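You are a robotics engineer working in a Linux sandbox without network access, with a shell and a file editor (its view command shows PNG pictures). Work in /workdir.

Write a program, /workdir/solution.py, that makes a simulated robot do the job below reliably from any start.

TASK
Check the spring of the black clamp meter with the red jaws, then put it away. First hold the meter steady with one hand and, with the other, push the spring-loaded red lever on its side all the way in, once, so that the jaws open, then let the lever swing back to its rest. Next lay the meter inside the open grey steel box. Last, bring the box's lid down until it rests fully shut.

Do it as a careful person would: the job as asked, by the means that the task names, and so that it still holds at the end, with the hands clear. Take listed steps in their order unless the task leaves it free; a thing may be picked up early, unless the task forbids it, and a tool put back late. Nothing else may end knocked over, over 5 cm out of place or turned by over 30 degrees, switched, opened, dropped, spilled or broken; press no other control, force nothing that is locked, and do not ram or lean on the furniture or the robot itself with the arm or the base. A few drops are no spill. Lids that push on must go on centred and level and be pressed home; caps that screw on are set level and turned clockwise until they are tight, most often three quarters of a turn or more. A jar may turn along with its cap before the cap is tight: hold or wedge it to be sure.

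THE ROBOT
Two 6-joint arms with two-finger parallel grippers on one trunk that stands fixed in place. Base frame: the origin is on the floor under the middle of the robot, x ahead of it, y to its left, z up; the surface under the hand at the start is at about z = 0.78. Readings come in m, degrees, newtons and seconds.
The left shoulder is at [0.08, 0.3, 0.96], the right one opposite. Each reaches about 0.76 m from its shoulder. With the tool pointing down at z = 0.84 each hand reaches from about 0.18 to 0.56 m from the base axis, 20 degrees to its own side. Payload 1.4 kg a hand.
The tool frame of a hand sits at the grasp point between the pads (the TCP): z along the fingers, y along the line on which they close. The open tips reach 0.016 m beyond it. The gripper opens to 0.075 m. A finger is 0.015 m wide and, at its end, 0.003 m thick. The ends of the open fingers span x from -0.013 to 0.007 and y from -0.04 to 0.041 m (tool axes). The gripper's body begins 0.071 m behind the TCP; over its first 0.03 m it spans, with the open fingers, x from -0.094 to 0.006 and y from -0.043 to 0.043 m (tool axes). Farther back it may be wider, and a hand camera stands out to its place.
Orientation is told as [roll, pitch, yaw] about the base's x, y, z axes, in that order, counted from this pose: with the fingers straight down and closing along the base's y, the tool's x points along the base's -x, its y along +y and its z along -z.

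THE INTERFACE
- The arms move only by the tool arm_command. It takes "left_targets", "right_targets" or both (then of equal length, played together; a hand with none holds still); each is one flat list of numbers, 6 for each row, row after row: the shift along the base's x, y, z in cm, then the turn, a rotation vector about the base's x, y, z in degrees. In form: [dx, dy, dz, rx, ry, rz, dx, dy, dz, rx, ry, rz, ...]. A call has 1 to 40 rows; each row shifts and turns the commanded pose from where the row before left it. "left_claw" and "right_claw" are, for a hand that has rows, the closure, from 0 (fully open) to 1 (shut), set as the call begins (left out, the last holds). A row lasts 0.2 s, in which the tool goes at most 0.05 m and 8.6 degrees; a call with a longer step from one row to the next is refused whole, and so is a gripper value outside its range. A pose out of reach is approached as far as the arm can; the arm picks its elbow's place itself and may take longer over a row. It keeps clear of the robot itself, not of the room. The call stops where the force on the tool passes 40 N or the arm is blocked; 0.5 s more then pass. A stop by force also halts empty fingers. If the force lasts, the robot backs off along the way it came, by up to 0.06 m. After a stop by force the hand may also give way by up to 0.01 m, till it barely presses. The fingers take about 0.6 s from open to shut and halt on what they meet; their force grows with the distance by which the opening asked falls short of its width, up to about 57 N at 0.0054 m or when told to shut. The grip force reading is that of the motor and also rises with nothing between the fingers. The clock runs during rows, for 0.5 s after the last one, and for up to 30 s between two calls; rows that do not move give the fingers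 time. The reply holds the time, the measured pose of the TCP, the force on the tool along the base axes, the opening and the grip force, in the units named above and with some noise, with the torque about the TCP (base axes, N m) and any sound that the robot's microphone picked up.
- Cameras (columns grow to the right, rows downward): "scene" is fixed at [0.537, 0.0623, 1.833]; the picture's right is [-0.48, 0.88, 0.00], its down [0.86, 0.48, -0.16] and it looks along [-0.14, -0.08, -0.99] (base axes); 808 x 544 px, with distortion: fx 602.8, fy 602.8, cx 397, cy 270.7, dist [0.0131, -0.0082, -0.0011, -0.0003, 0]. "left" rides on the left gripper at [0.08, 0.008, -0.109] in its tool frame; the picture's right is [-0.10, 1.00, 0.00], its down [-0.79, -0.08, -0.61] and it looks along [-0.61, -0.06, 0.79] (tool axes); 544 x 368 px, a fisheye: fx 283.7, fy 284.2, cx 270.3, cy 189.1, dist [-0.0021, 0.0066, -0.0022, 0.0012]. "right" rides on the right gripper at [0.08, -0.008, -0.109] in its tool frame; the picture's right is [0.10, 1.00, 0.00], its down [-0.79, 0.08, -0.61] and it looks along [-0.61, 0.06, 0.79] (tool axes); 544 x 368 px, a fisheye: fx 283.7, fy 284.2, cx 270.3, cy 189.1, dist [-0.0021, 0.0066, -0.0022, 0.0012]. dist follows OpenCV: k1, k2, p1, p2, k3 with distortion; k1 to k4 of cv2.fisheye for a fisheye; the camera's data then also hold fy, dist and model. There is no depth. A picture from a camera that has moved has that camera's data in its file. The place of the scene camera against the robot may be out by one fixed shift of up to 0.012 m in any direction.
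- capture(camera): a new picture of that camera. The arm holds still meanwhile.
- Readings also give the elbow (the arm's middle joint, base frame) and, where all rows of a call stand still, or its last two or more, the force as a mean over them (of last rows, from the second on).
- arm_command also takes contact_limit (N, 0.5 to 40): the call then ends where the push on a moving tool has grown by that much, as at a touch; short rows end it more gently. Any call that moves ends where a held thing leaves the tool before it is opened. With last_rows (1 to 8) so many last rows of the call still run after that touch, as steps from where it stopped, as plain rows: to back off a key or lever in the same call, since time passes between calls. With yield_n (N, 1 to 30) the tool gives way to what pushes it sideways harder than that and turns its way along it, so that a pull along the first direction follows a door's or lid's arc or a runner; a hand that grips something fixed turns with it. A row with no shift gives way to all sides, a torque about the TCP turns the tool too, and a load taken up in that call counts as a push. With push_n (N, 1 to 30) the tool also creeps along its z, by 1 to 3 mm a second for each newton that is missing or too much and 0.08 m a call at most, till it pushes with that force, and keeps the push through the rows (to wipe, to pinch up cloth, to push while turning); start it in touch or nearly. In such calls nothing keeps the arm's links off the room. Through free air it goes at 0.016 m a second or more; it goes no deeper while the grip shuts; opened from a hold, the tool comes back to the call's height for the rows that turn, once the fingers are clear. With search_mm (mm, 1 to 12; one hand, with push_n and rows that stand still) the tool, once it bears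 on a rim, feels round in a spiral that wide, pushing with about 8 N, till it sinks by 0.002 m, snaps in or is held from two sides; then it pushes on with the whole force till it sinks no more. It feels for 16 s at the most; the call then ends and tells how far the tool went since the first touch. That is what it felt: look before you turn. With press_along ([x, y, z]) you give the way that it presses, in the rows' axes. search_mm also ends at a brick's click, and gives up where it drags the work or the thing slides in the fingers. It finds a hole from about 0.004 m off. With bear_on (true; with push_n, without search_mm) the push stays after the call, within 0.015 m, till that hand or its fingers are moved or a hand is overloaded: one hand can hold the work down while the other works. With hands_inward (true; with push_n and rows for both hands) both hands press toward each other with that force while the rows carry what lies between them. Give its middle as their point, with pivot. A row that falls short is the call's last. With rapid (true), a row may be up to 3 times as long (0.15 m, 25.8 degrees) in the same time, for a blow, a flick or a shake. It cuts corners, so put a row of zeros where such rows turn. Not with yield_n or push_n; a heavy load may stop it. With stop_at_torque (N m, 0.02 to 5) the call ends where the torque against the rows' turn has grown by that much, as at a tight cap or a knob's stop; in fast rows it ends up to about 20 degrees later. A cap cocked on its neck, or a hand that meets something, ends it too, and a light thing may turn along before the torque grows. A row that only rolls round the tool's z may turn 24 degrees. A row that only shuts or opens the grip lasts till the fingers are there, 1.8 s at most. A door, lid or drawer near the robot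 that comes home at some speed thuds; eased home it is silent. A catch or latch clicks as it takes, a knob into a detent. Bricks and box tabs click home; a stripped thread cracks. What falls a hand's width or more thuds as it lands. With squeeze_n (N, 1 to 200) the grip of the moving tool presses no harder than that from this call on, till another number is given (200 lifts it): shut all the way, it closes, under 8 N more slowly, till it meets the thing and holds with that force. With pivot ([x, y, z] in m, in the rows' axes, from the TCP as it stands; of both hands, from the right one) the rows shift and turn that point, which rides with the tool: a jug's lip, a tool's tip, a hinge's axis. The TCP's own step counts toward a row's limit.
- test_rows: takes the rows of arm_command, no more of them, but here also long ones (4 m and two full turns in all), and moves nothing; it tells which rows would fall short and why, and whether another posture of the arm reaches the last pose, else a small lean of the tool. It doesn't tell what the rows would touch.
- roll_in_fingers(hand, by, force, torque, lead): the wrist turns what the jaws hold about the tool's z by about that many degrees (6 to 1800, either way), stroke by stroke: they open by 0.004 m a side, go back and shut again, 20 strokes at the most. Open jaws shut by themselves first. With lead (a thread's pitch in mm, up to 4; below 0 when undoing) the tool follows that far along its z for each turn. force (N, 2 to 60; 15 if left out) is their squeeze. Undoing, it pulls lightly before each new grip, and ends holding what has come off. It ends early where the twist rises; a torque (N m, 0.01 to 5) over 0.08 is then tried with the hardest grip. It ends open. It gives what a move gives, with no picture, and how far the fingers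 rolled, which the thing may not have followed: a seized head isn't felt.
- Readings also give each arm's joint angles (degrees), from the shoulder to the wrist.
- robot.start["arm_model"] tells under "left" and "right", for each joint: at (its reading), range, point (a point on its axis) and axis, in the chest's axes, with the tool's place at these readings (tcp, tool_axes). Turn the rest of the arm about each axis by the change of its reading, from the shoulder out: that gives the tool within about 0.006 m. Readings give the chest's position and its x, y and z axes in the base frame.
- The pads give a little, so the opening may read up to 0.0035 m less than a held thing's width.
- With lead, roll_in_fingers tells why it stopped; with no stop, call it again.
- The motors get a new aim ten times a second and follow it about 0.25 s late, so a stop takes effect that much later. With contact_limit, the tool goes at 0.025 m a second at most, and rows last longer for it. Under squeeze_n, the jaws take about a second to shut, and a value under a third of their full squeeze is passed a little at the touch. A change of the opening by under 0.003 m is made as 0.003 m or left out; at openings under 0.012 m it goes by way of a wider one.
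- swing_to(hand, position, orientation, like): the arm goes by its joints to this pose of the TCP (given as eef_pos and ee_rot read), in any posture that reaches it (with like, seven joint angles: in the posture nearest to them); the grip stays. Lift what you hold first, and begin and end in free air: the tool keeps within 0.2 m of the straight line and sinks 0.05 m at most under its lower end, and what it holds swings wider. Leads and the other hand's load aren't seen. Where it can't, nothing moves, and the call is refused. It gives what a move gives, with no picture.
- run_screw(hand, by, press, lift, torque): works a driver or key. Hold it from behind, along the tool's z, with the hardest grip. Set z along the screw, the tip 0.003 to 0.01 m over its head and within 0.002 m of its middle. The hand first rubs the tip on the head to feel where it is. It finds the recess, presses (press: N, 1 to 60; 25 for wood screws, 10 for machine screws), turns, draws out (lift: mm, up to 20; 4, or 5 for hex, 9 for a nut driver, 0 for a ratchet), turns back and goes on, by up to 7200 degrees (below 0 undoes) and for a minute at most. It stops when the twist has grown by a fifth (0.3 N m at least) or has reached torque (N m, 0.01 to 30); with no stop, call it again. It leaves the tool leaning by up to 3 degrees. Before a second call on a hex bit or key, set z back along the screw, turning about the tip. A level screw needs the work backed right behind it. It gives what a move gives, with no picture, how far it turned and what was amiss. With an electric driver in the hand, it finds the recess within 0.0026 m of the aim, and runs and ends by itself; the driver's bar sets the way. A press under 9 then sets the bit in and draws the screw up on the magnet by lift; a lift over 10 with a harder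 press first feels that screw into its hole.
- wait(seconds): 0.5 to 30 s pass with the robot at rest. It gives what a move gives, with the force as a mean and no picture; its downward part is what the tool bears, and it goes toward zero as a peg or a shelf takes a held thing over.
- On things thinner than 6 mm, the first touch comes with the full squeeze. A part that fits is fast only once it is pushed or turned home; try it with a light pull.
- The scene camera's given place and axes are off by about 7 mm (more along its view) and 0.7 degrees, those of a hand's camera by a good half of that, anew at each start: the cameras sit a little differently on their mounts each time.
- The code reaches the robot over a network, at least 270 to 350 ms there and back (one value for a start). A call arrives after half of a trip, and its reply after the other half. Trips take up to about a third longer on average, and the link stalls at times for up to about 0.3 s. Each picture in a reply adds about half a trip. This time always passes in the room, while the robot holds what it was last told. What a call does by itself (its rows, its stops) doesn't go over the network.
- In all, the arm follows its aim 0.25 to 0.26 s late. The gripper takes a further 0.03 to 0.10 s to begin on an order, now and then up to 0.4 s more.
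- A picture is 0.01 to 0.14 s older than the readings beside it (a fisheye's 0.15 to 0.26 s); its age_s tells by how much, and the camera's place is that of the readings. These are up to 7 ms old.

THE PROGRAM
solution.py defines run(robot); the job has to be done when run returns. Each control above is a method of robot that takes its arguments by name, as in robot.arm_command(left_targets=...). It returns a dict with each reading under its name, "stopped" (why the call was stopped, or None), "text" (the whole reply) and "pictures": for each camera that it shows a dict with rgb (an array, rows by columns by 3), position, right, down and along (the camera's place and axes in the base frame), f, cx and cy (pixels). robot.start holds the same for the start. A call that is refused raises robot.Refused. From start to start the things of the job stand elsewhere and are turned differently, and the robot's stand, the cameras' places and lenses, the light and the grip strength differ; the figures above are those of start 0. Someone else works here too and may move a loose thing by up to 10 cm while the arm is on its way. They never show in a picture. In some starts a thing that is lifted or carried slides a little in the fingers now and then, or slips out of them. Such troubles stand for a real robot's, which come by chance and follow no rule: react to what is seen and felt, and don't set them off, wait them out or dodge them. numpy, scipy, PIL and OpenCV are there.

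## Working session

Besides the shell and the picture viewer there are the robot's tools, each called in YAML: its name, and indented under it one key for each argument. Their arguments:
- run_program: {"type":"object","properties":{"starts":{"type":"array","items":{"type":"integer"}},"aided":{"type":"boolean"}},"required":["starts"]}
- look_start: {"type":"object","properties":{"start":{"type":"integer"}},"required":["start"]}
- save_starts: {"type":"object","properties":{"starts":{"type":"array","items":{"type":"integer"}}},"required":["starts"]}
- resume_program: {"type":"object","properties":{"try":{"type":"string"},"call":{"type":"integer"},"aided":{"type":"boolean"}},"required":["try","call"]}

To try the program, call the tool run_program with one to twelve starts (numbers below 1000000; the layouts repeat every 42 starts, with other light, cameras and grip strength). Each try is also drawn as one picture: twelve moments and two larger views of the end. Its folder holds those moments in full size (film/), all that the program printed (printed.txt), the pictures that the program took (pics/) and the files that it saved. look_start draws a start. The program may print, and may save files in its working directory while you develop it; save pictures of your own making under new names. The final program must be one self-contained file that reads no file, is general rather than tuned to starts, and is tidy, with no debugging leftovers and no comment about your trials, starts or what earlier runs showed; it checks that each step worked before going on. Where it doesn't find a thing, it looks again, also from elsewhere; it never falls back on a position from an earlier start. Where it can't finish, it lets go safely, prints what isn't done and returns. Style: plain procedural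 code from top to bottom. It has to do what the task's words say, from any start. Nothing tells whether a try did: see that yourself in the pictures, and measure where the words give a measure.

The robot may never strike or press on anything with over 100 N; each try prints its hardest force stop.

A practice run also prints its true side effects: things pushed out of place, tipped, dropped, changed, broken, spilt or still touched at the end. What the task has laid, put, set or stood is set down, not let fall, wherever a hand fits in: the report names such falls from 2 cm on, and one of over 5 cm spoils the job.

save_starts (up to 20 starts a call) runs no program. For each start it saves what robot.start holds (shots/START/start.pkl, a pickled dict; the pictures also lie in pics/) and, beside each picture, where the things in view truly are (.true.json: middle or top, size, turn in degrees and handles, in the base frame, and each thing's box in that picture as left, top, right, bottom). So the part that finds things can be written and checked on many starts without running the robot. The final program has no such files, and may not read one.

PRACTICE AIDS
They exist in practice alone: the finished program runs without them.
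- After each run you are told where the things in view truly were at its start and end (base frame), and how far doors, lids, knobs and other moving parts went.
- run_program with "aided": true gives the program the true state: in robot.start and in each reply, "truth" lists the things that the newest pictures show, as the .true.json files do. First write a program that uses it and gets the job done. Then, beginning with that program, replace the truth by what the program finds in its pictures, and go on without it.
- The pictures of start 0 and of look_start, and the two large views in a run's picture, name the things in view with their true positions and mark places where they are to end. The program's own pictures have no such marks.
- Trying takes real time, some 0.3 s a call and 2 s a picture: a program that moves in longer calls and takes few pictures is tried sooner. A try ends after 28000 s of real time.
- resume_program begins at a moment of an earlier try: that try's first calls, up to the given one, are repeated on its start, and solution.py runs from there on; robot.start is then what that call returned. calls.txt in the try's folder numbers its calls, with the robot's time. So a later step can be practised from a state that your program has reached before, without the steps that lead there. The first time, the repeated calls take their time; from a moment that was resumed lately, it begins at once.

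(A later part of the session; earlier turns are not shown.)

run_program:
  starts: [300,303,307,311,314,318,322,325,329,333,338,341]

```text
start 300: the program ran to its end; ended at 267 s after 129 calls; force stops 0; side effects: none; picture: runs/067_start300/film.png
truly, at the start (base frame, m): clamp meter middle [0.504, -0.084, 0.795], turned 116.0 degrees; clamp meter jaw lever middle [0.508, -0.031, 0.795], turned to -0.0 degrees (shut 0.0, open 24.0); cash box top [0.409, 0.216, 0.784], turned -34.0 degrees; cash box lid middle [0.482, 0.324, 0.914], turned to 105.0 degrees (shut 0.0, open 105.0); cash box middle [0.409, 0.216, 0.806], turned -34.0 degrees; bit case latch middle [0.642, -0.361, 0.825], turned to -0.0 degrees (shut 0.0, open 100.0); bit case lid middle [0.764, -0.347, 0.835], turned to -0.0 degrees (shut 0.0, open 100.0); wooden bit case middle [0.76, -0.348, 0.804], turned -83.0 degrees; grinding point middle [0.815, -0.248, 0.813], turned -83.0 degrees; grinding point middle [0.818, -0.266, 0.813], turned -83.0 degrees; grinding point middle [0.813, -0.23, 0.813], turned -84.0 degrees; grinding point middle [0.82, -0.284, 0.813], turned -83.0 degrees; inner red case latch middle [0.691, 0.476, 0.864], turned to 0.0 degrees (shut 0.0, open 110.0); grinding point middle [0.824, -0.321, 0.813], turned -83.0 degrees; grinding point middle [0.826, -0.339, 0.813], turned -83.0 degrees; grinding point middle [0.828, -0.357, 0.813], turned -83.0 degrees
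truly, at the end (base frame, m): clamp meter middle [0.405, 0.217, 0.799], turned 146.0 degrees; clamp meter jaw lever middle [0.383, 0.265, 0.799], turned to -0.0 degrees (shut 0.0, open 24.0); cash box lid middle [0.408, 0.214, 0.856], turned to -0.0 degrees (shut 0.0, open 105.0); cash box middle [0.409, 0.216, 0.806], turned -34.0 degrees
truly, parts that move: clamp meter jaw lever turns from 0 (shut) to 24 (open) degrees: -0 at the start, -0 to 24 on the way, -0 at the end; cash box lid turns from 0 (shut) to 105 (open) degrees: 105 at the start, -0 to 105 on the way, -0 at the end; bit case latch turns from 0 (shut) to 100 (open) degrees: -0 at the start, -0 to -0 on the way, -0 at the end; bit case lid turns from 0 (shut) to 100 (open) degrees: -0 at the start, -0 to -0 on the way, -0 at the end; inner red case latch turns from 0 (shut) to 110 (open) degrees: 0 at the start, 0 to 0 on the way, 0 at the end; carton end flap turns from -70 (shut) to 40 (open) degrees: -0.1 at the start, -0.1 to -0.1 on the way, -0.1 at the end; carton bottom flap turns from -100 (shut) to 30 (open) degrees: 0.1 at the start, 0.1 to 0.1 on the way, 0.1 at the end
Done: the spring is checked and the meter is shut in the box.

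start 303: the program ran to its end; ended at 279 s after 134 calls; force stops 0; side effects: none; picture: runs/067_start303/film.png
truly, at the start (base frame, m): clamp meter middle [0.456, -0.132, 0.795], turned 92.0 degrees; clamp meter jaw lever middle [0.48, -0.085, 0.795], turned to -0.0 degrees (shut 0.0, open 24.0); cash box top [0.488, 0.172, 0.784], turned 78.0 degrees; cash box lid middle [0.361, 0.2, 0.914], turned to 105.0 degrees (shut 0.0, open 105.0); cash box middle [0.488, 0.172, 0.806], turned 78.0 degrees; bit case latch middle [0.692, -0.261, 0.825], turned to -0.0 degrees (shut 0.0, open 100.0); inner red case latch middle [0.741, 0.576, 0.864], turned to 0.0 degrees (shut 0.0, open 110.0); bit case lid middle [0.814, -0.247, 0.835], turned to -0.0 degrees (shut 0.0, open 100.0); wooden bit case middle [0.81, -0.248, 0.804], turned -83.0 degrees
truly, at the end (base frame, m): clamp meter middle [0.493, 0.173, 0.799], turned -102.0 degrees; clamp meter jaw lever middle [0.458, 0.134, 0.799], turned to -0.0 degrees (shut 0.0, open 24.0); cash box lid middle [0.49, 0.171, 0.856], turned to -0.0 degrees (shut 0.0, open 105.0)
truly, parts that move: clamp meter jaw lever turns from 0 (shut) to 24 (open) degrees: -0 at the start, -0 to 24 on the way, -0 at the end; cash box lid turns from 0 (shut) to 105 (open) degrees: 105 at the start, -0 to 105 on the way, -0 at the end; bit case latch turns from 0 (shut) to 100 (open) degrees: -0 at the start, -0 to -0 on the way, -0 at the end; inner red case latch turns from 0 (shut) to 110 (open) degrees: 0 at the start, 0 to 0 on the way, 0 at the end; bit case lid turns from 0 (shut) to 100 (open) degrees: -0 at the start, -0 to -0 on the way, -0 at the end
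Setback: the meter is not where it was
Done: the spring is checked and the meter is shut in the box.

start 307: the program ran to its end; ended at 303 s after 143 calls; force stops 0; side effects: none; picture: runs/067_start307/film.png
truly, at the start (base frame, m): clamp meter middle [0.517, -0.232, 0.795], turned 43.0 degrees; clamp meter jaw lever middle [0.569, -0.22, 0.795], turned to -0.0 degrees (shut 0.0, open 24.0); cash box top [0.476, 0.066, 0.784], turned -151.0 degrees; cash box lid middle [0.539, -0.048, 0.914], turned to 105.0 degrees (shut 0.0, open 105.0); cash box middle [0.476, 0.066, 0.806], turned -151.0 degrees; bit case latch middle [0.642, -0.461, 0.825], turned to -0.0 degrees (shut 0.0, open 100.0); inner red case latch middle [0.691, 0.376, 0.864], turned to 0.0 degrees (shut 0.0, open 110.0); bit case lid middle [0.764, -0.447, 0.835], turned to -0.0 degrees (shut 0.0, open 100.0); wooden bit case middle [0.76, -0.448, 0.804], turned -83.0 degrees; grinding point middle [0.813, -0.33, 0.813], turned -84.0 degrees; grinding point middle [0.815, -0.348, 0.813], turned -83.0 degrees; grinding point middle [0.818, -0.366, 0.813], turned -83.0 degrees; grinding point middle [0.82, -0.384, 0.813], turned -83.0 degrees; grinding point middle [0.824, -0.421, 0.813], turned -83.0 degrees; outer red case latch middle [0.686, 0.635, 0.864], turned to 0.0 degrees (shut 0.0, open 110.0); grinding point middle [0.826, -0.439, 0.813], turned -83.0 degrees
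truly, at the end (base frame, m): clamp meter middle [0.47, 0.069, 0.799], turned 30.0 degrees; clamp meter jaw lever middle [0.523, 0.068, 0.799], turned to -0.0 degrees (shut 0.0, open 24.0); cash box top [0.476, 0.066, 0.784], turned -151.0 degrees; cash box lid middle [0.474, 0.068, 0.856], turned to -0.0 degrees (shut 0.0, open 105.0); bit case latch middle [0.642, -0.461, 0.825], turned to -0.0 degrees (shut 0.0, open 100.0)
truly, parts that move: clamp meter jaw lever turns from 0 (shut) to 24 (open) degrees: -0 at the start, -0 to 23.7 on the way, -0 at the end; cash box lid turns from 0 (shut) to 105 (open) degrees: 105 at the start, -0 to 105 on the way, -0 at the end; bit case latch turns from 0 (shut) to 100 (open) degrees: -0 at the start, -0 to -0 on the way, -0 at the end; inner red case latch turns from 0 (shut) to 110 (open) degrees: 0 at the start, 0 to 0 on the way, 0 at the end; bit case lid turns from 0 (shut) to 100 (open) degrees: -0 at the start, -0 to -0 on the way, -0 at the end; outer red case latch turns from 0 (shut) to 110 (open) degrees: 0 at the start, 0 to 0 on the way, 0 at the end; carton end flap turns from -70 (shut) to 40 (open) degrees: -0.1 at the start, -0.1 to -0.1 on the way, -0.1 at the end; carton bottom flap turns from -100 (shut) to 30 (open) degrees: 0.1 at the start, 0.1 to 0.1 on the way, 0.1 at the end
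Setback: the meter is not where it was expected
Setback: the right hand has no free way
Done: the spring is checked and the meter is shut in the box.

start 311: the program ran to its end; ended at 328 s after 169 calls; force stops 0; side effects: none; picture: runs/067_start311/film.png
truly, at the start (base frame, m): clamp meter middle [0.541, -0.233, 0.795], turned -170.0 degrees; clamp meter jaw lever middle [0.491, -0.215, 0.795], turned to -0.0 degrees (shut 0.0, open 24.0); cash box top [0.576, 0.144, 0.784], turned 30.0 degrees; cash box lid middle [0.511, 0.257, 0.914], turned to 105.0 degrees (shut 0.0, open 105.0); cash box middle [0.576, 0.144, 0.806], turned 30.0 degrees; bit case latch middle [0.792, -0.461, 0.825], turned to -0.0 degrees (shut 0.0, open 100.0)
truly, at the end (base frame, m): clamp meter middle [0.571, 0.147, 0.799], turned 29.0 degrees; clamp meter jaw lever middle [0.624, 0.146, 0.799], turned to -0.0 degrees (shut 0.0, open 24.0); cash box top [0.576, 0.144, 0.784], turned 30.0 degrees; cash box lid middle [0.577, 0.142, 0.856], turned to -0.0 degrees (shut 0.0, open 105.0)
truly, parts that move: clamp meter jaw lever turns from 0 (shut) to 24 (open) degrees: -0 at the start, -0 to 24 on the way, -0 at the end; cash box lid turns from 0 (shut) to 105 (open) degrees: 105 at the start, -0 to 105 on the way, -0 at the end; bit case latch turns from 0 (shut) to 100 (open) degrees: -0 at the start, -0 to -0 on the way, -0 at the end; bit case lid turns from 0 (shut) to 100 (open) degrees: -0 at the start, -0 to -0 on the way, -0 at the end; inner red case latch turns from 0 (shut) to 110 (open) degrees: 0 at the start, 0 to 0 on the way, 0 at the end
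Done: the spring is checked and the meter is shut in the box.

start 314: the program ran to its end; ended at 321 s after 151 calls; force stops 0; side effects: none; picture: runs/067_start314/film.png
truly, at the start (base frame, m): clamp meter middle [0.349, -0.186, 0.795], turned -108.0 degrees; clamp meter jaw lever middle [0.31, -0.221, 0.795], turned to -0.0 degrees (shut 0.0, open 24.0); cash box top [0.471, 0.078, 0.784], turned -174.0 degrees; cash box lid middle [0.485, -0.051, 0.914], turned to 105.0 degrees (shut 0.0, open 105.0); cash box middle [0.471, 0.078, 0.806], turned -174.0 degrees; bit case latch middle [0.642, -0.411, 0.825], turned to -0.0 degrees (shut 0.0, open 100.0); bit case lid middle [0.764, -0.397, 0.835], turned to -0.0 degrees (shut 0.0, open 100.0); wooden bit case middle [0.76, -0.398, 0.804], turned -83.0 degrees; grinding point middle [0.813, -0.28, 0.813], turned -84.0 degrees; grinding point middle [0.815, -0.298, 0.813], turned -83.0 degrees; grinding point middle [0.818, -0.316, 0.813], turned -83.0 degrees; grinding point middle [0.82, -0.334, 0.813], turned -83.0 degrees; grinding point middle [0.824, -0.371, 0.813], turned -83.0 degrees; grinding point middle [0.826, -0.389, 0.813], turned -83.0 degrees; grinding point middle [0.828, -0.407, 0.813], turned -83.0 degrees
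truly, at the end (base frame, m): clamp meter middle [0.452, 0.078, 0.799], turned 6.0 degrees; clamp meter jaw lever middle [0.5, 0.057, 0.799], turned to -0.0 degrees (shut 0.0, open 24.0); cash box lid middle [0.47, 0.08, 0.856], turned to -0.0 degrees (shut 0.0, open 105.0)
truly, parts that move: clamp meter jaw lever turns from 0 (shut) to 24 (open) degrees: -0 at the start, -0 to 24 on the way, -0 at the end; cash box lid turns from 0 (shut) to 105 (open) degrees: 105 at the start, -0 to 105 on the way, -0 at the end; bit case latch turns from 0 (shut) to 100 (open) degrees: -0 at the start, -0 to -0 on the way, -0 at the end; bit case lid turns from 0 (shut) to 100 (open) degrees: -0 at the start, -0 to -0 on the way, -0 at the end; inner red case latch turns from 0 (shut) to 110 (open) degrees: 0 at the start, 0 to 0 on the way, 0 at the end
Setback: the meter is not where it was expected
Done: the spring is checked and the meter is shut in the box.

start 318: the program ran to its end; ended at 382 s after 177 calls; force stops 0; side effects: none; picture: runs/067_start318/film.png
truly, at the start (base frame, m): clamp meter middle [0.49, -0.19, 0.795], turned -103.0 degrees; clamp meter jaw lever middle [0.455, -0.229, 0.795], turned to -0.0 degrees (shut 0.0, open 24.0); cash box top [0.537, 0.249, 0.784], turned 174.0 degrees; cash box lid middle [0.524, 0.12, 0.914], turned to 105.0 degrees (shut 0.0, open 105.0); cash box middle [0.537, 0.249, 0.806], turned 174.0 degrees; bit case latch middle [0.742, -0.411, 0.825], turned to -0.0 degrees (shut 0.0, open 100.0)
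truly, at the end (base frame, m): clamp meter middle [0.541, 0.25, 0.799], turned -6.0 degrees; cash box lid middle [0.537, 0.251, 0.856], turned to -0.0 degrees (shut 0.0, open 105.0)
truly, parts that move: clamp meter jaw lever turns from 0 (shut) to 24 (open) degrees: -0 at the start, -0 to 24 on the way, -0 at the end; cash box lid turns from 0 (shut) to 105 (open) degrees: 105 at the start, -0 to 105 on the way, -0 at the end; bit case latch turns from 0 (shut) to 100 (open) degrees: -0 at the start, -0 to -0 on the way, -0 at the end; bit case lid turns from 0 (shut) to 100 (open) degrees: -0 at the start, -0 to -0 on the way, -0 at the end; inner red case latch turns from 0 (shut) to 110 (open) degrees: 0 at the start, 0 to 0 on the way, 0 at the end; outer red case latch turns from 0 (shut) to 110 (open) degrees: 0 at the start, 0 to 0 on the way, 0 at the end
Setback: the meter is not where it was expected
Setback: the robot stopped (stopped in row 9 (right hand): the held thing left the tool; the commanded pose is now the measured one)
Done: the spring is checked and the meter is shut in the box.

start 322: the program ran to its end; ended at 258 s after 133 calls; force stops 0; side effects: none; picture: runs/067_start322/film.png
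truly, at the start (base frame, m): clamp meter middle [0.531, -0.108, 0.795], turned -11.0 degrees; clamp meter jaw lever middle [0.571, -0.142, 0.795], turned to -0.0 degrees (shut 0.0, open 24.0); cash box top [0.615, 0.133, 0.784], turned 109.0 degrees; cash box lid middle [0.492, 0.09, 0.914], turned to 105.0 degrees (shut 0.0, open 105.0); cash box middle [0.615, 0.133, 0.806], turned 109.0 degrees; bit case latch middle [0.742, -0.411, 0.825], turned to -0.0 degrees (shut 0.0, open 100.0); inner red case latch middle [0.791, 0.426, 0.864], turned to 0.0 degrees (shut 0.0, open 110.0)
truly, at the end (base frame, m): clamp meter middle [0.632, 0.14, 0.799], turned -60.0 degrees; cash box lid middle [0.617, 0.134, 0.856], turned to -0.0 degrees (shut 0.0, open 105.0)
truly, parts that move: clamp meter jaw lever turns from 0 (shut) to 24 (open) degrees: -0 at the start, -0 to 24 on the way, -0 at the end; cash box lid turns from 0 (shut) to 105 (open) degrees: 105 at the start, -0 to 105 on the way, -0 at the end; bit case latch turns from 0 (shut) to 100 (open) degrees: -0 at the start, -0 to -0 on the way, -0 at the end; inner red case latch turns from 0 (shut) to 110 (open) degrees: 0 at the start, 0 to 0 on the way, 0 at the end; bit case lid turns from 0 (shut) to 100 (open) degrees: -0 at the start, -0 to -0 on the way, -0 at the end; red case lid turns from 0 (shut) to 100 (open) degrees: -0 at the start, -0 to -0 on the way, -0 at the end
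Done: the spring is checked and the meter is shut in the box.

start 325: the program ran to its end; ended at 332 s after 157 calls; force stops 0; side effects: none; picture: runs/067_start325/film.png
truly, at the start (base frame, m): clamp meter middle [0.516, -0.164, 0.795], turned -51.0 degrees; clamp meter jaw lever middle [0.524, -0.217, 0.795], turned to -0.0 degrees (shut 0.0, open 24.0); cash box top [0.564, 0.174, 0.784], turned -114.0 degrees; cash box lid middle [0.683, 0.12, 0.914], turned to 105.0 degrees (shut 0.0, open 105.0); cash box middle [0.564, 0.174, 0.806], turned -114.0 degrees; bit case latch middle [0.792, -0.361, 0.825], turned to -0.0 degrees (shut 0.0, open 100.0)
truly, at the end (base frame, m): clamp meter middle [0.561, 0.175, 0.799], turned 56.0 degrees; clamp meter jaw lever middle [0.608, 0.197, 0.799], turned to -0.0 degrees (shut 0.0, open 24.0); cash box top [0.564, 0.174, 0.784], turned -114.0 degrees; cash box lid middle [0.562, 0.175, 0.856], turned to -0.0 degrees (shut 0.0, open 105.0)
truly, parts that move: clamp meter jaw lever turns from 0 (shut) to 24 (open) degrees: -0 at the start, -0 to 24 on the way, -0 at the end; cash box lid turns from 0 (shut) to 105 (open) degrees: 105 at the start, -0 to 105 on the way, -0 at the end; bit case latch turns from 0 (shut) to 100 (open) degrees: -0 at the start, -0 to -0 on the way, -0 at the end; bit case lid turns from 0 (shut) to 100 (open) degrees: -0 at the start, -0 to -0 on the way, -0 at the end
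Setback: the meter is not where it was
Done: the spring is checked and the meter is shut in the box.

start 329: the program ran to its end; ended at 262 s after 126 calls; force stops 0; side effects: none; picture: runs/067_start329/film.png
truly, at the start (base frame, m): clamp meter middle [0.537, -0.287, 0.795], turned 152.0 degrees; clamp meter jaw lever middle [0.509, -0.243, 0.795], turned to -0.0 degrees (shut 0.0, open 24.0); cash box top [0.566, 0.192, 0.784], turned -100.0 degrees; cash box lid middle [0.694, 0.169, 0.914], turned to 105.0 degrees (shut 0.0, open 105.0); cash box middle [0.566, 0.192, 0.806], turned -100.0 degrees; bit case latch middle [0.692, -0.411, 0.825], turned to -0.0 degrees (shut 0.0, open 100.0); inner red case latch middle [0.741, 0.426, 0.864], turned to 0.0 degrees (shut 0.0, open 110.0); bit case lid middle [0.814, -0.397, 0.835], turned to -0.0 degrees (shut 0.0, open 100.0); wooden bit case middle [0.81, -0.398, 0.804], turned -83.0 degrees
truly, at the end (base frame, m): clamp meter middle [0.568, 0.185, 0.799], turned -121.0 degrees; clamp meter jaw lever middle [0.522, 0.159, 0.799], turned to -0.0 degrees (shut 0.0, open 24.0); cash box top [0.566, 0.192, 0.784], turned -100.0 degrees; cash box lid middle [0.564, 0.192, 0.856], turned to -0.0 degrees (shut 0.0, open 105.0)
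truly, parts that move: clamp meter jaw lever turns from 0 (shut) to 24 (open) degrees: -0 at the start, -0 to 24 on the way, -0 at the end; cash box lid turns from 0 (shut) to 105 (open) degrees: 105 at the start, -0 to 105 on the way, -0 at the end; bit case latch turns from 0 (shut) to 100 (open) degrees: -0 at the start, -0 to -0 on the way, -0 at the end; inner red case latch turns from 0 (shut) to 110 (open) degrees: 0 at the start, 0 to 0 on the way, 0 at the end; bit case lid turns from 0 (shut) to 100 (open) degrees: -0 at the start, -0 to -0 on the way, -0 at the end; left blue parts box latch turns from 0 (shut) to 100 (open) degrees: -0 at the start, -0 to -0 on the way, -0 at the end; carton end flap turns from -70 (shut) to 40 (open) degrees: -0.1 at the start, -0.1 to -0.1 on the way, -0.1 at the end; carton bottom flap turns from -100 (shut) to 30 (open) degrees: 0.1 at the start, 0.1 to 0.1 on the way, 0.1 at the end
Setback: the meter is not where it was expected
Done: the spring is checked and the meter is shut in the box.

start 333: the program ran to its end; ended at 332 s after 171 calls; force stops 0; side effects: none; picture: runs/067_start333/film.png
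truly, at the start (base frame, m): clamp meter middle [0.411, -0.275, 0.795], turned 164.0 degrees; clamp meter jaw lever middle [0.375, -0.237, 0.795], turned to -0.0 degrees (shut 0.0, open 24.0); cash box top [0.416, 0.055, 0.784], turned 37.0 degrees; cash box lid middle [0.337, 0.159, 0.914], turned to 105.0 degrees (shut 0.0, open 105.0); cash box middle [0.416, 0.055, 0.806], turned 37.0 degrees; bit case lid middle [0.714, -0.397, 0.835], turned to -0.0 degrees (shut 0.0, open 100.0); wooden bit case middle [0.71, -0.398, 0.804], turned -83.0 degrees; inner red case latch middle [0.641, 0.426, 0.864], turned to 0.0 degrees (shut 0.0, open 110.0); grinding point middle [0.763, -0.28, 0.813], turned -84.0 degrees; grinding point middle [0.765, -0.298, 0.813], turned -83.0 degrees; grinding point middle [0.768, -0.316, 0.813], turned -83.0 degrees; grinding point middle [0.77, -0.334, 0.813], turned -83.0 degrees
truly, at the end (base frame, m): clamp meter middle [0.414, 0.051, 0.799], turned 37.0 degrees; clamp meter jaw lever middle [0.466, 0.058, 0.799], turned to -0.0 degrees (shut 0.0, open 24.0); cash box top [0.416, 0.055, 0.784], turned 37.0 degrees; cash box lid middle [0.417, 0.053, 0.856], turned to -0.0 degrees (shut 0.0, open 105.0); bit case latch middle [0.592, -0.411, 0.825], turned to -0.0 degrees (shut 0.0, open 100.0); inner red case latch middle [0.641, 0.426, 0.864], turned to 0.0 degrees (shut 0.0, open 110.0)
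truly, parts that move: clamp meter jaw lever turns from 0 (shut) to 24 (open) degrees: -0 at the start, -0 to 24 on the way, -0 at the end; cash box lid turns from 0 (shut) to 105 (open) degrees: 105 at the start, -0 to 105 on the way, -0 at the end; bit case lid turns from 0 (shut) to 100 (open) degrees: -0 at the start, -0 to -0 on the way, -0 at the end; inner red case latch turns from 0 (shut) to 110 (open) degrees: 0 at the start, 0 to 0 on the way, 0 at the end; outer red case latch turns from 0 (shut) to 110 (open) degrees: 0 at the start, 0 to 0 on the way, 0 at the end; bit case latch turns from 0 (shut) to 100 (open) degrees: -0 at the start, -0 to -0 on the way, -0 at the end; carton end flap turns from -70 (shut) to 40 (open) degrees: -0.1 at the start, -0.1 to -0.1 on the way, -0.1 at the end
Done: the spring is checked and the meter is shut in the box.

start 338: the program ran to its end; ended at 231 s after 119 calls; force stops 0; side effects: none; picture: runs/067_start338/film.png
truly, at the start (base frame, m): clamp meter middle [0.4, -0.275, 0.795], turned 75.0 degrees; clamp meter jaw lever middle [0.437, -0.237, 0.795], turned to -0.0 degrees (shut 0.0, open 24.0); cash box top [0.448, 0.069, 0.784], turned -11.0 degrees; cash box lid middle [0.473, 0.197, 0.914], turned to 105.0 degrees (shut 0.0, open 105.0); cash box middle [0.448, 0.069, 0.806], turned -11.0 degrees; bit case latch middle [0.642, -0.411, 0.825], turned to -0.0 degrees (shut 0.0, open 100.0); bit case lid middle [0.764, -0.397, 0.835], turned to -0.0 degrees (shut 0.0, open 100.0); wooden bit case middle [0.76, -0.398, 0.804], turned -83.0 degrees; grinding point middle [0.813, -0.28, 0.813], turned -84.0 degrees; grinding point middle [0.815, -0.298, 0.813], turned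 -83.0 degrees; grinding point middle [0.818, -0.316, 0.813], turned -83.0 degrees; grinding point middle [0.82, -0.334, 0.813], turned -83.0 degrees; grinding point middle [0.824, -0.371, 0.813], turned -83.0 degrees; grinding point middle [0.826, -0.389, 0.813], turned -83.0 degrees; grinding point middle [0.828, -0.407, 0.813], turned -83.0 degrees
truly, at the end (base frame, m): clamp meter middle [0.432, 0.075, 0.799], turned -11.0 degrees; cash box lid middle [0.448, 0.067, 0.856], turned to -0.0 degrees (shut 0.0, open 105.0); bit case latch middle [0.642, -0.411, 0.825], turned to -0.0 degrees (shut 0.0, open 100.0)
truly, parts that move: clamp meter jaw lever turns from 0 (shut) to 24 (open) degrees: -0 at the start, -0 to 24 on the way, -0 at the end; cash box lid turns from 0 (shut) to 105 (open) degrees: 105 at the start, -0 to 105 on the way, -0 at the end; bit case latch turns from 0 (shut) to 100 (open) degrees: -0 at the start, -0 to -0 on the way, -0 at the end; bit case lid turns from 0 (shut) to 100 (open) degrees: -0 at the start, -0 to -0 on the way, -0 at the end; outer red case latch turns from 0 (shut) to 110 (open) degrees: 0 at the start, 0 to 0 on the way, 0 at the end; red case lid turns from 0 (shut) to 100 (open) degrees: -0 at the start, -0 to -0 on the way, -0 at the end; inner red case latch turns from 0 (shut) to 110 (open) degrees: 0 at the start, 0 to 0 on the way, 0 at the end
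Done: the spring is checked and the meter is shut in the box.

start 341: the program ran to its end; ended at 277 s after 132 calls; force stops 0; side effects: none; picture: runs/067_start341/film.png
truly, at the start (base frame, m): clamp meter middle [0.382, -0.101, 0.795], turned -9.0 degrees; clamp meter jaw lever middle [0.423, -0.134, 0.795], turned to -0.0 degrees (shut 0.0, open 24.0); cash box top [0.504, 0.213, 0.784], turned 59.0 degrees; cash box lid middle [0.392, 0.279, 0.914], turned to 105.0 degrees (shut 0.0, open 105.0); bit case latch middle [0.642, -0.361, 0.825], turned to -0.0 degrees (shut 0.0, open 100.0); cash box middle [0.504, 0.213, 0.806], turned 59.0 degrees; bit case lid middle [0.764, -0.347, 0.835], turned to -0.0 degrees (shut 0.0, open 100.0); wooden bit case middle [0.76, -0.348, 0.804], turned -83.0 degrees; inner red case latch middle [0.691, 0.476, 0.864], turned to 0.0 degrees (shut 0.0, open 110.0); grinding point middle [0.815, -0.248, 0.813], turned -83.0 degrees; grinding point middle [0.818, -0.266, 0.813], turned -83.0 degrees; grinding point middle [0.813, -0.23, 0.813], turned -84.0 degrees; grinding point middle [0.82, -0.284, 0.813], turned -83.0 degrees; grinding point middle [0.824, -0.321, 0.813], turned -83.0 degrees; grinding point middle [0.826, -0.339, 0.813], turned -83.0 degrees; grinding point middle [0.828, -0.357, 0.813], turned -83.0 degrees
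truly, at the end (base frame, m): clamp meter middle [0.506, 0.211, 0.799], turned -120.0 degrees; clamp meter jaw lever middle [0.46, 0.185, 0.799], turned to -0.0 degrees (shut 0.0, open 24.0); cash box top [0.504, 0.213, 0.784], turned 59.0 degrees; cash box lid middle [0.506, 0.212, 0.856], turned to -0.0 degrees (shut 0.0, open 105.0)
truly, parts that move: clamp meter jaw lever turns from 0 (shut) to 24 (open) degrees: -0 at the start, -0 to 24 on the way, -0 at the end; cash box lid turns from 0 (shut) to 105 (open) degrees: 105 at the start, -0 to 105 on the way, -0 at the end; bit case latch turns from 0 (shut) to 100 (open) degrees: -0 at the start, -0 to -0 on the way, -0 at the end; bit case lid turns from 0 (shut) to 100 (open) degrees: -0 at the start, -0 to -0 on the way, -0 at the end; inner red case latch turns from 0 (shut) to 110 (open) degrees: 0 at the start, 0 to 0 on the way, 0 at the end; carton bottom flap turns from -100 (shut) to 30 (open) degrees: 0.1 at the start, 0.1 to 0.1 on the way, 0.1 at the end; carton end flap turns from -70 (shut) to 40 (open) degrees: -0.1 at the start, -0.1 to -0.1 on the way, -0.1 at the end; carton top flap turns from -60 (shut) to 65 (open) degrees: 0 at the start, 0 to 0 on the way, 0 at the end
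Done: the spring is checked and the meter is shut in the box.
```

```bash
cd /workdir; sed -n '/^# -* the job\|^# -* the task/,$p' solution.py | head -520; grep -n "^# ----" solution.py
```

```text
# ---------------------------------------------------------------- the job

JOB = {"checked": "pushing the lever all the way in", "sprang back": "seeing the lever swing back",
       "laid": "laying the meter in the box", "shut": "shutting the lid"}
done = dict.fromkeys(JOB, False)


def take(hand, grip):
    """Shuts the hand's fingers on the meter where it lies."""
    travel(hand, shift(0, 0, OVER_BOX if in_box(world["meter"]) else HOVER) @ world["meter"] @ grip, within=0.01)
    sound_out(hand)
    T = world["meter"] @ grip
    for _ in range(2):
        spot(hand, "meter")
        move(hand, shift(0, 0, 0.034) @ T)
    glide(hand, [T], 0.006)
    spot(hand, "meter")
    if not near(tool(hand), T, 0.012, 10):
        raise Setback("the fingers did not get round the meter")
    move(hand, T)
    set_fingers(hand, 1)
    hands[hand]["load"] = inverse(tool(hand)) @ world["meter"]
    check_load(hand)


def release(hand, up):
    if gripping(hand):
        world["meter"] = resting("meter", tool(hand) @ hands[hand]["load"])
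    hands[hand]["load"] = None
    set_fingers(hand, 0)
    try_glide(hand, [shift(0, 0, up) @ tool(hand)], 0.012)


def drag(hand, touch, way):
    """Sets the shut fingers on top of the meter and drags it along the bench. The soft arm has to aim farther."""
    travel(hand, world["meter"] @ touch @ TOUCH_HOVER, within=0.01)
    sound_out(hand)
    T = world["meter"] @ touch
    for _ in range(2):
        spot(hand, "meter")
        move(hand, T @ TOUCH_HOVER)
    set_fingers(hand, 1)
    glide(hand, [T], 0.006)
    bend = bend_of(hand)
    press({hand: brace(hand) + strain(hand, T, -HOLD_FORCE * UP, T[:3, 3])})
    glide(hand, [shift(*way + 0.02 * unit(way)) @ tool(hand)], 0.005)
    hands[hand]["slack"] = joints_for(hand, read_tool(hand)) + bend
    ease(hand)
    world["meter"] = shift(*(tool(hand) - T)[:2, 3], 0) @ world["meter"]
    move(hand, world["meter"] @ touch @ TOUCH_HOVER, within=0.01)


def watch_spring(holder):
    if done["checked"] and not done["sprang back"]:
        done["sprang back"] = lever_angle(holder) < 6


def push_lever(holder, push, down):
    """Drives the other hand's shut fingers against the lever until it gives no more, then back. Gives the angles seen.

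    The soft arm bends under the load: each step sets the hand right again, and the bend tells how hard it pushes.
    The holder pushes back against it.
    """
    def measure():
        """How far the hand is short of the push, its force, and the part of its bend that comes of friction."""
        newtons = levers @ bend_of(pusher) / give
        return (push - inverse(meter) @ tool(pusher))[1, 3], newtons, bend_of(pusher) - per_newton * newtons

    def pushing(ahead, newtons):
        T = as_read(pusher, meter @ shift(0.45 * np.clip(ahead, 0, 0.02), -ahead, 0) @ push)
        return {pusher: joints_for(pusher, T) + friction + per_newton * newtons,
                holder: down + back * max(newtons - BENCH_FRICTION, 0)}

    pusher, meter, step, stuck, angles = OTHER[holder], world["meter"], 0.005, 0, []
    way, point = meter[:3, 1], place(meter, [(-0.002, -0.034, 0)])[0]
    per_newton, back = strain(pusher, meter @ push, way, point), strain(holder, tool(holder), -way, point)
    levers = np.radians(per_newton) * JOINT_STIFFNESS
    give, clear = levers @ per_newton, brace(pusher)
    short, force, friction = measure()
    try:
        for _ in range(30):
            press(pushing(short - step * (1 - stuck), force + stuck * step / give))
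            before, (short, force, friction) = short, measure()
            stuck = np.clip(1 - (before - short) / step, 0, 1)
            if force > FIRST_FORCE or apart(aim(pusher), read_tool(pusher))[0] > FIRST_BEND or short < -0.02:
                break
        for most in PUSH_FORCES:
            press(*[pushing(min(short, 0) - 0.012, most)] * 3)
            short, _, friction = measure()
            angles.append(lever_angle(holder))
            if short < -0.02 or angles[-1] > FULLY_IN or any(angle > NEARLY_IN for angle in angles[:-1]):
                break
        press(pushing(short, 0), {pusher: clear, holder: down})
    except Setback as trouble:
        print("Note:", trouble)
    hands[pusher]["slack"] = None
    return angles


def check_spring(holder, grip, push):
    """One hand holds the meter down on the bench; the other pushes the lever in once and lets it come back."""
    pusher = OTHER[holder]
    take(holder, grip)
    down = brace(holder) + strain(holder, tool(holder), -HOLD_FORCE * UP, tool(holder)[:3, 3])
    press({holder: down})
    travel(pusher, world["meter"] @ PUSH_HOVER @ push, within=0.01)
    spot(pusher, "meter", held=True)
    set_fingers(pusher, 1)
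    for up in (0.016, 0, 0):
        move(pusher, world["meter"] @ shift(0, 0, up) @ PUSH_START @ push)
        spot(pusher, "meter", held=True)
    if not gripping(holder):
        raise Setback("the meter is not between the fingers")
    done["checked"] = not all(angle < NEARLY_IN - 2 for angle in push_lever(holder, push, down))
    move(pusher, world["meter"] @ PUSH_START @ push, within=0.006)
    watch_spring(holder)
    move(pusher, world["meter"] @ PUSH_HOVER @ push, within=0.01)
    park(pusher)
    ease(holder)
    release(holder, HOVER)
    if not done["checked"]:
        raise Setback("the lever did not go in")


def lay(hand, grip, target):
    """Brings the held meter over the target, sets it down there and lets go."""
    def tool_at(up):
        """The tool's pose with the meter so far over its target, as level as the arm can hold it there."""
        load = hands[hand]["load"]
        options = np.array([target @ grip, *line(target @ grip, target @ inverse(load), 1, 3)])
        askew = np.linalg.norm(spin_of(inverse(target) @ options @ load), axis=1)
        T = options[np.argmin(np.minimum(reach_cost(hand, options, hand_balls(OPEN), open_box_blocks()), 50)
                              + (askew / 6) ** 2)]
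        rise = lowest(place_balls(target, METER_BALLS)) - lowest(place_balls(T @ load, METER_BALLS))
        return shift(*(target - T @ load)[:2, 3], rise + up) @ T

    boxed = in_box(target)
    high = OVER_BOX if boxed else OVER_BENCH
    travel(hand, tool_at(high))
    check_load(hand)
    for _ in range(2 * boxed):
        spot(hand, "box")
        move(hand, tool_at(high))
    glide(hand, [tool_at(0.012)], 0.008)
    if (tool(hand) - tool_at(0.012))[2, 3] < 0.012:
        move(hand, tool_at(0.012), within=0.005)
        glide(hand, [tool_at(-0.008)], 0.004)
    if (tool(hand) - tool_at(0))[2, 3] > (0.01 if boxed else 0.025):
        try_glide(hand, [tool_at(high)], 0.012)
        raise Setback("the meter met something on its way down")
    if not gripping(hand):
        raise Setback("the meter is not between the fingers")
    release(hand, OVER_BOX if boxed else HOVER)
    done["laid"] = boxed


def carry(hand, grip, roll, target):
    """Takes the meter to the target; if it cannot be laid there, it is put back."""
    home, approach = world["meter"], leaning(GRIPS[grip], roll)
    take(hand, approach)
    watch_spring(hand)
    done["laid"] = False
    move(hand, shift(0, 0, OVER_BOX if in_box(home) else OVER_BENCH) @ tool(hand), within=0.008)
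    check_load(hand)
    try:
        lay(hand, GRIPS[grip], target)
    except Setback:
        if gripping(hand):
            mishaps.append((target, "grip", hand, grip))
            lay(hand, approach, home)
        raise


def draw_out(hand, out):
    """Draws the finger from under the lid by this shift. While the lid stays on it, its tip and heel are let down."""
    lower = -np.sign(tool(hand)[2, 1])
    tip = shift(0, lower * OPEN / 2, TIP)
    for share, turn in ((1, 0), (0.25, -12 * lower), (0.4, -6 * lower)):
        try_glide(hand, [shift(*share * out) @ tool(hand) @ tip @ spin(turn / 2, 0, turn) @ inverse(tip)], 0.004)
        if link["click"] or lid_angle(hand) < 2.5:
            done["shut"], world["lid"] = True, 0
            break


def shut_lid(hand, way):
    """Takes the lid's edge between the open fingers, tips it forward, lets it down and draws the fingers out."""
    way = world["box"] @ way
    travel(hand, way[0] @ shift(0, 0, -0.015), within=0.01)
    for _ in range(2):
        spot(hand, "box")
        move(hand, way[0])
    glide(hand, [way[1]], 0.006)
    if not near(tool(hand), way[1], 0.02, 12):
        try_glide(hand, [way[0]], 0.01)
        raise Setback("the fingers did not get round the lid")
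    world["lid moved"], link["click"] = True, False
    if not try_glide(hand, way[2:-1], 0.012):
        for T in way[1 + np.argmin([apart(tool(hand), T)[0] for T in way[:-1]]):-1]:
            try_glide(hand, [T], 0.012)
    lid_angle(hand)
    try_glide(hand, [way[-2]], 0.006)
    draw_out(hand, (way[-1] - way[-2])[:3, 3])


def stand_back():
    """Sets down what is held, lets go and takes both hands away."""
    for hand in sorted(HANDS, key=lambda hand: hands[hand]["load"] is not None):
        try:
            ease(hand)
            if hands[hand]["load"] is not None:
                if gripping(hand):
                    height = lowest(place_balls(tool(hand), moving_balls(hand))) - TABLE
                    try_glide(hand, [shift(0, 0, -height - 0.005) @ tool(hand)], 0.005)
                release(hand, 0.04)
            park(hand)
        except (Setback, link["robot"].Refused) as trouble:
            print("Note:", trouble)


def attempt(thing, ways, action, *arguments):
    """Runs the action. If it fails, its ways, each given as (kind, hand, number), are noted as mishaps."""
    at = world[thing]
    try:
        action(*arguments)
    except (Setback, link["robot"].Refused):
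        mishaps.extend((at, *way) for way in ways)
        raise


def next_move():
    """Looks at the bench and does the next part of the job. Tells whether there was any to do."""
    find("box")
    if world["lid moved"] and world["lid"] < 45:
        done["shut"] |= link["click"]
        return False
    find("meter")
    settle_doubt()
    inside = in_box(world["meter"]) and not on_rim(world["meter"])
    step = None if done["laid"] and inside else next_step(done["checked"])
    if step and step[0] == "check":
        _, hand, grip, push = step
        attempt("meter", [("grip", hand, grip), ("push", hand, push)], check_spring, hand, GRIPS[grip], PUSHES[push])
    elif step and step[0] == "drag":
        _, hand, touch, way = step
        mishaps.append((world["meter"], "touch", hand, touch))
        drag(hand, TOUCHES[touch], way)
    elif step:
        _, hand, grip, roll, target = step
        attempt("meter", [("grip", hand, grip)], carry, hand, grip, roll, target)
    elif done["checked"] and inside:
        plan = plan_lid()
        if plan is None:
            raise Setback("neither hand can reach the lid")
        hand, number, way = plan
        attempt("box", [("lid", hand, number)], shut_lid, hand, way)
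    else:
        raise Setback("neither hand can take the meter")
    return True


def run(robot):
    link.update(robot=robot, reading=robot.start)
    for hand in HANDS:
        reset_aim(hand)
        find_mount(hand, robot.start["pictures"][hand])
    survey(["box", "meter"])
    stand_back()
    for _ in range(20):
        try:
            if not next_move():
                break
        except (Setback, robot.Refused) as trouble:
            print("Setback:", trouble)
        stand_back()
    left = [JOB[part] for part in JOB if not done[part]]
    print("Not done: " + "; ".join(left) if left else "Done: the spring is checked and the meter is shut in the box.")
8:# ---------------------------------------------------------------- geometry
88:# ---------------------------------------------------------------- the arms
197:# ---------------------------------------------------------------- the things
307:# ---------------------------------------------------------------- vision
575:# ---------------------------------------------------------------- keeping clear
753:# ---------------------------------------------------------------- planning the work on the meter
973:# ---------------------------------------------------------------- planning the way of the lid
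1058:# ---------------------------------------------------------------- moving
1231:# ---------------------------------------------------------------- looking
1416:# ---------------------------------------------------------------- the job
```

View /workdir/runs/067_start307/film.png

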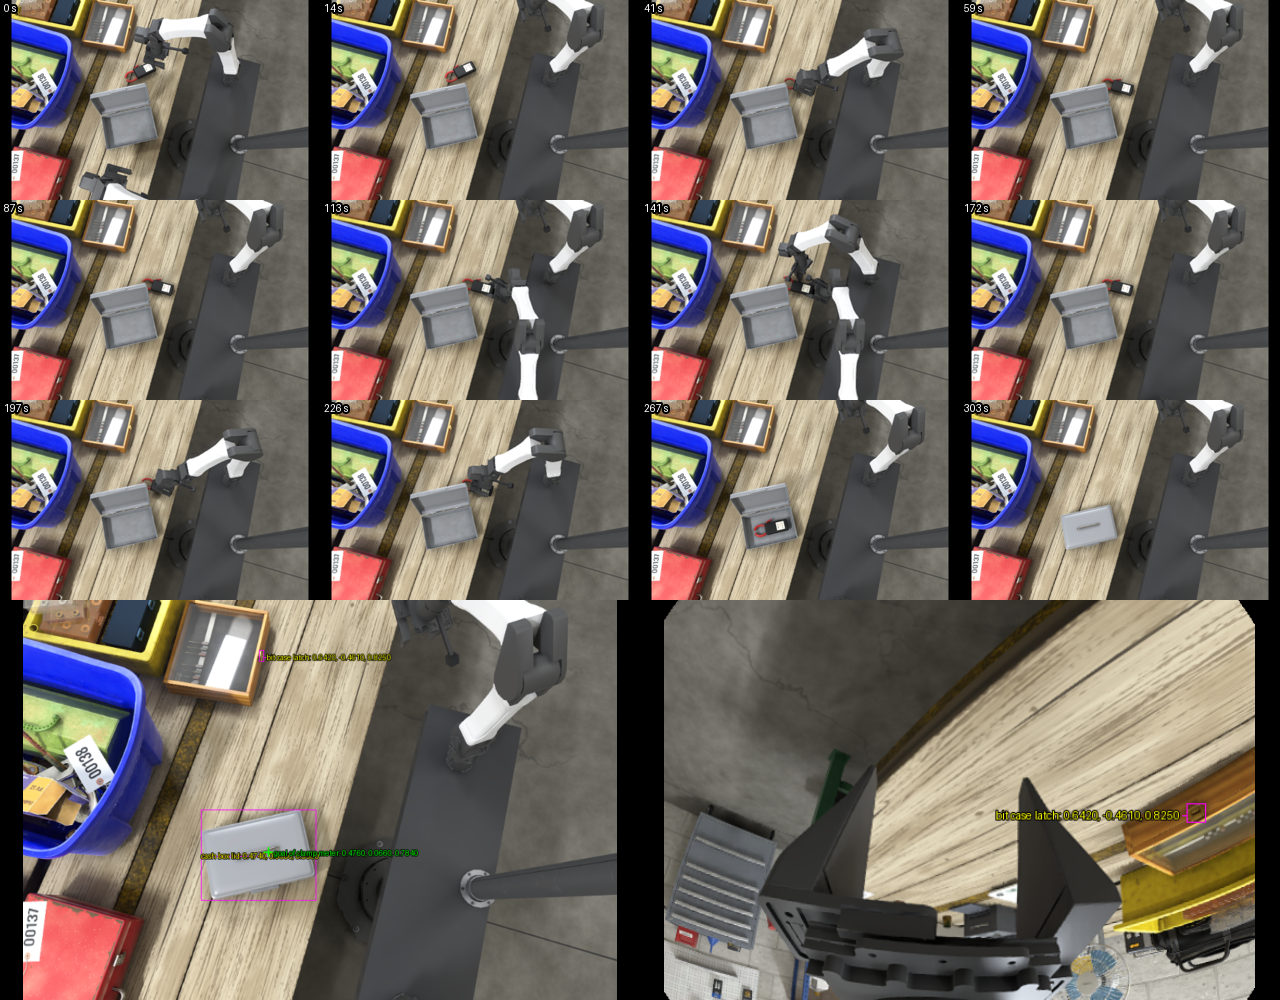

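View /workdir/runs/067_start318/film.png

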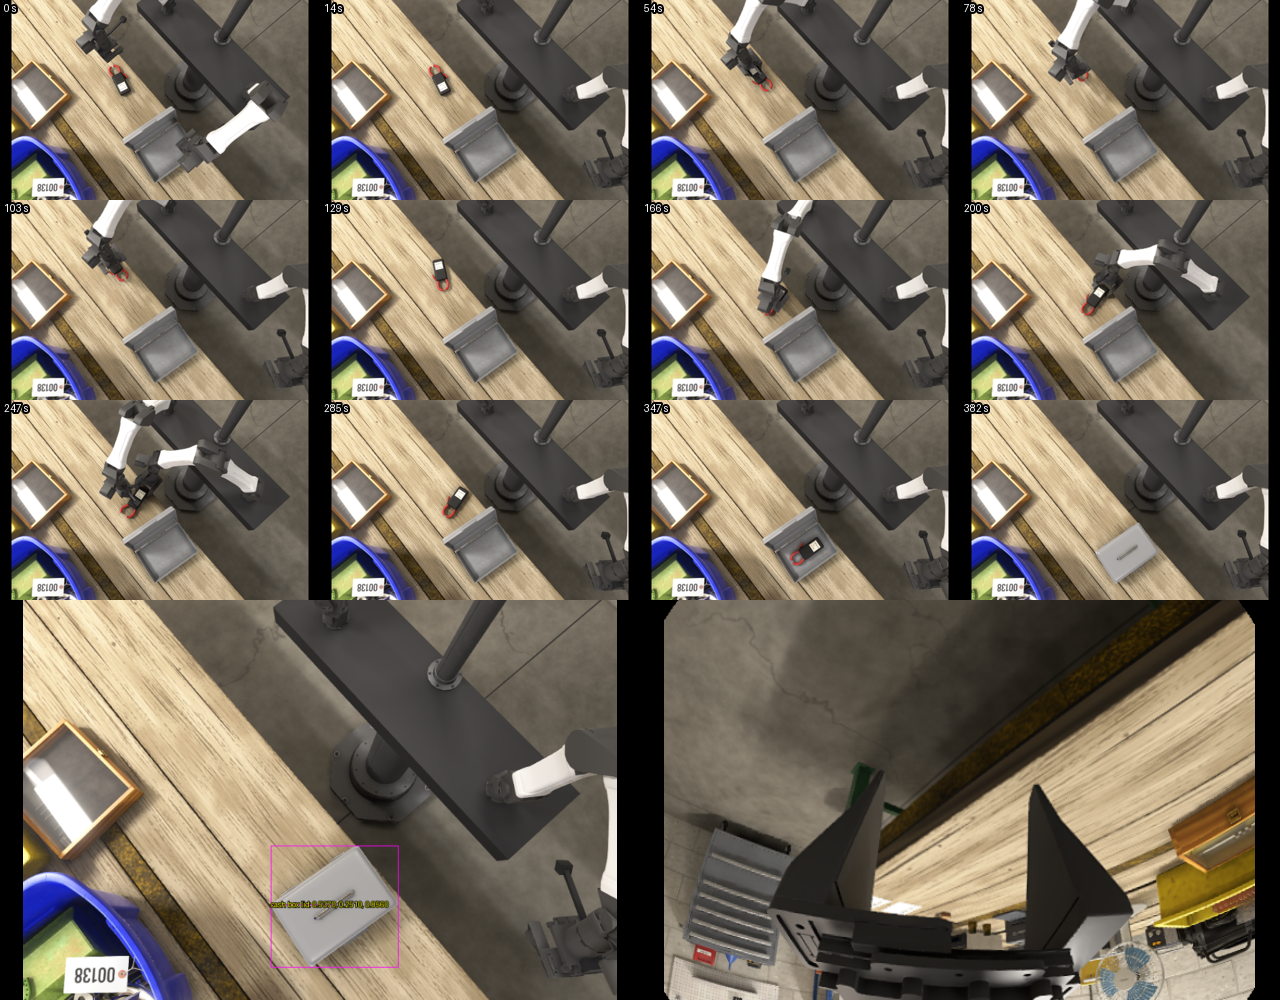

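```bash
cd /workdir; cat > dev/count_push.py <<'E'
import sys,glob
for d in sorted(sum([glob.glob(f'/workdir/runs/{r}_start*') for r in sys.argv[1:]],[])):
    try: rows=[l.split() for l in open(d+'/calls.txt')]
    except OSError: continue
    t=[float(r[1]) for r in rows]; runs=[];n=0
    for i in range(1,len(rows)):
        if rows[i][3]=='arm_command' and t[i]-t[i-1]<1.45: n+=1
        else:
            if n>=5: runs.append((round(t[i-1-n]),n))
            n=0
    print(d.split('/')[-1],runs)
E
python dev/count_push.py 066 067
```

```text
066_start236 [(118, 15)]
066_start40 [(95, 16)]
066_start41 [(161, 15)]
067_start300 [(116, 15)]
067_start303 [(121, 14)]
067_start307 [(125, 11)]
067_start311 [(153, 28)]
067_start314 [(172, 11)]
067_start318 [(223, 17)]
067_start322 [(102, 13)]
067_start325 [(176, 11)]
067_start329 [(113, 14)]
067_start333 [(186, 13)]
067_start338 [(94, 12)]
067_start341 [(112, 13)]
```

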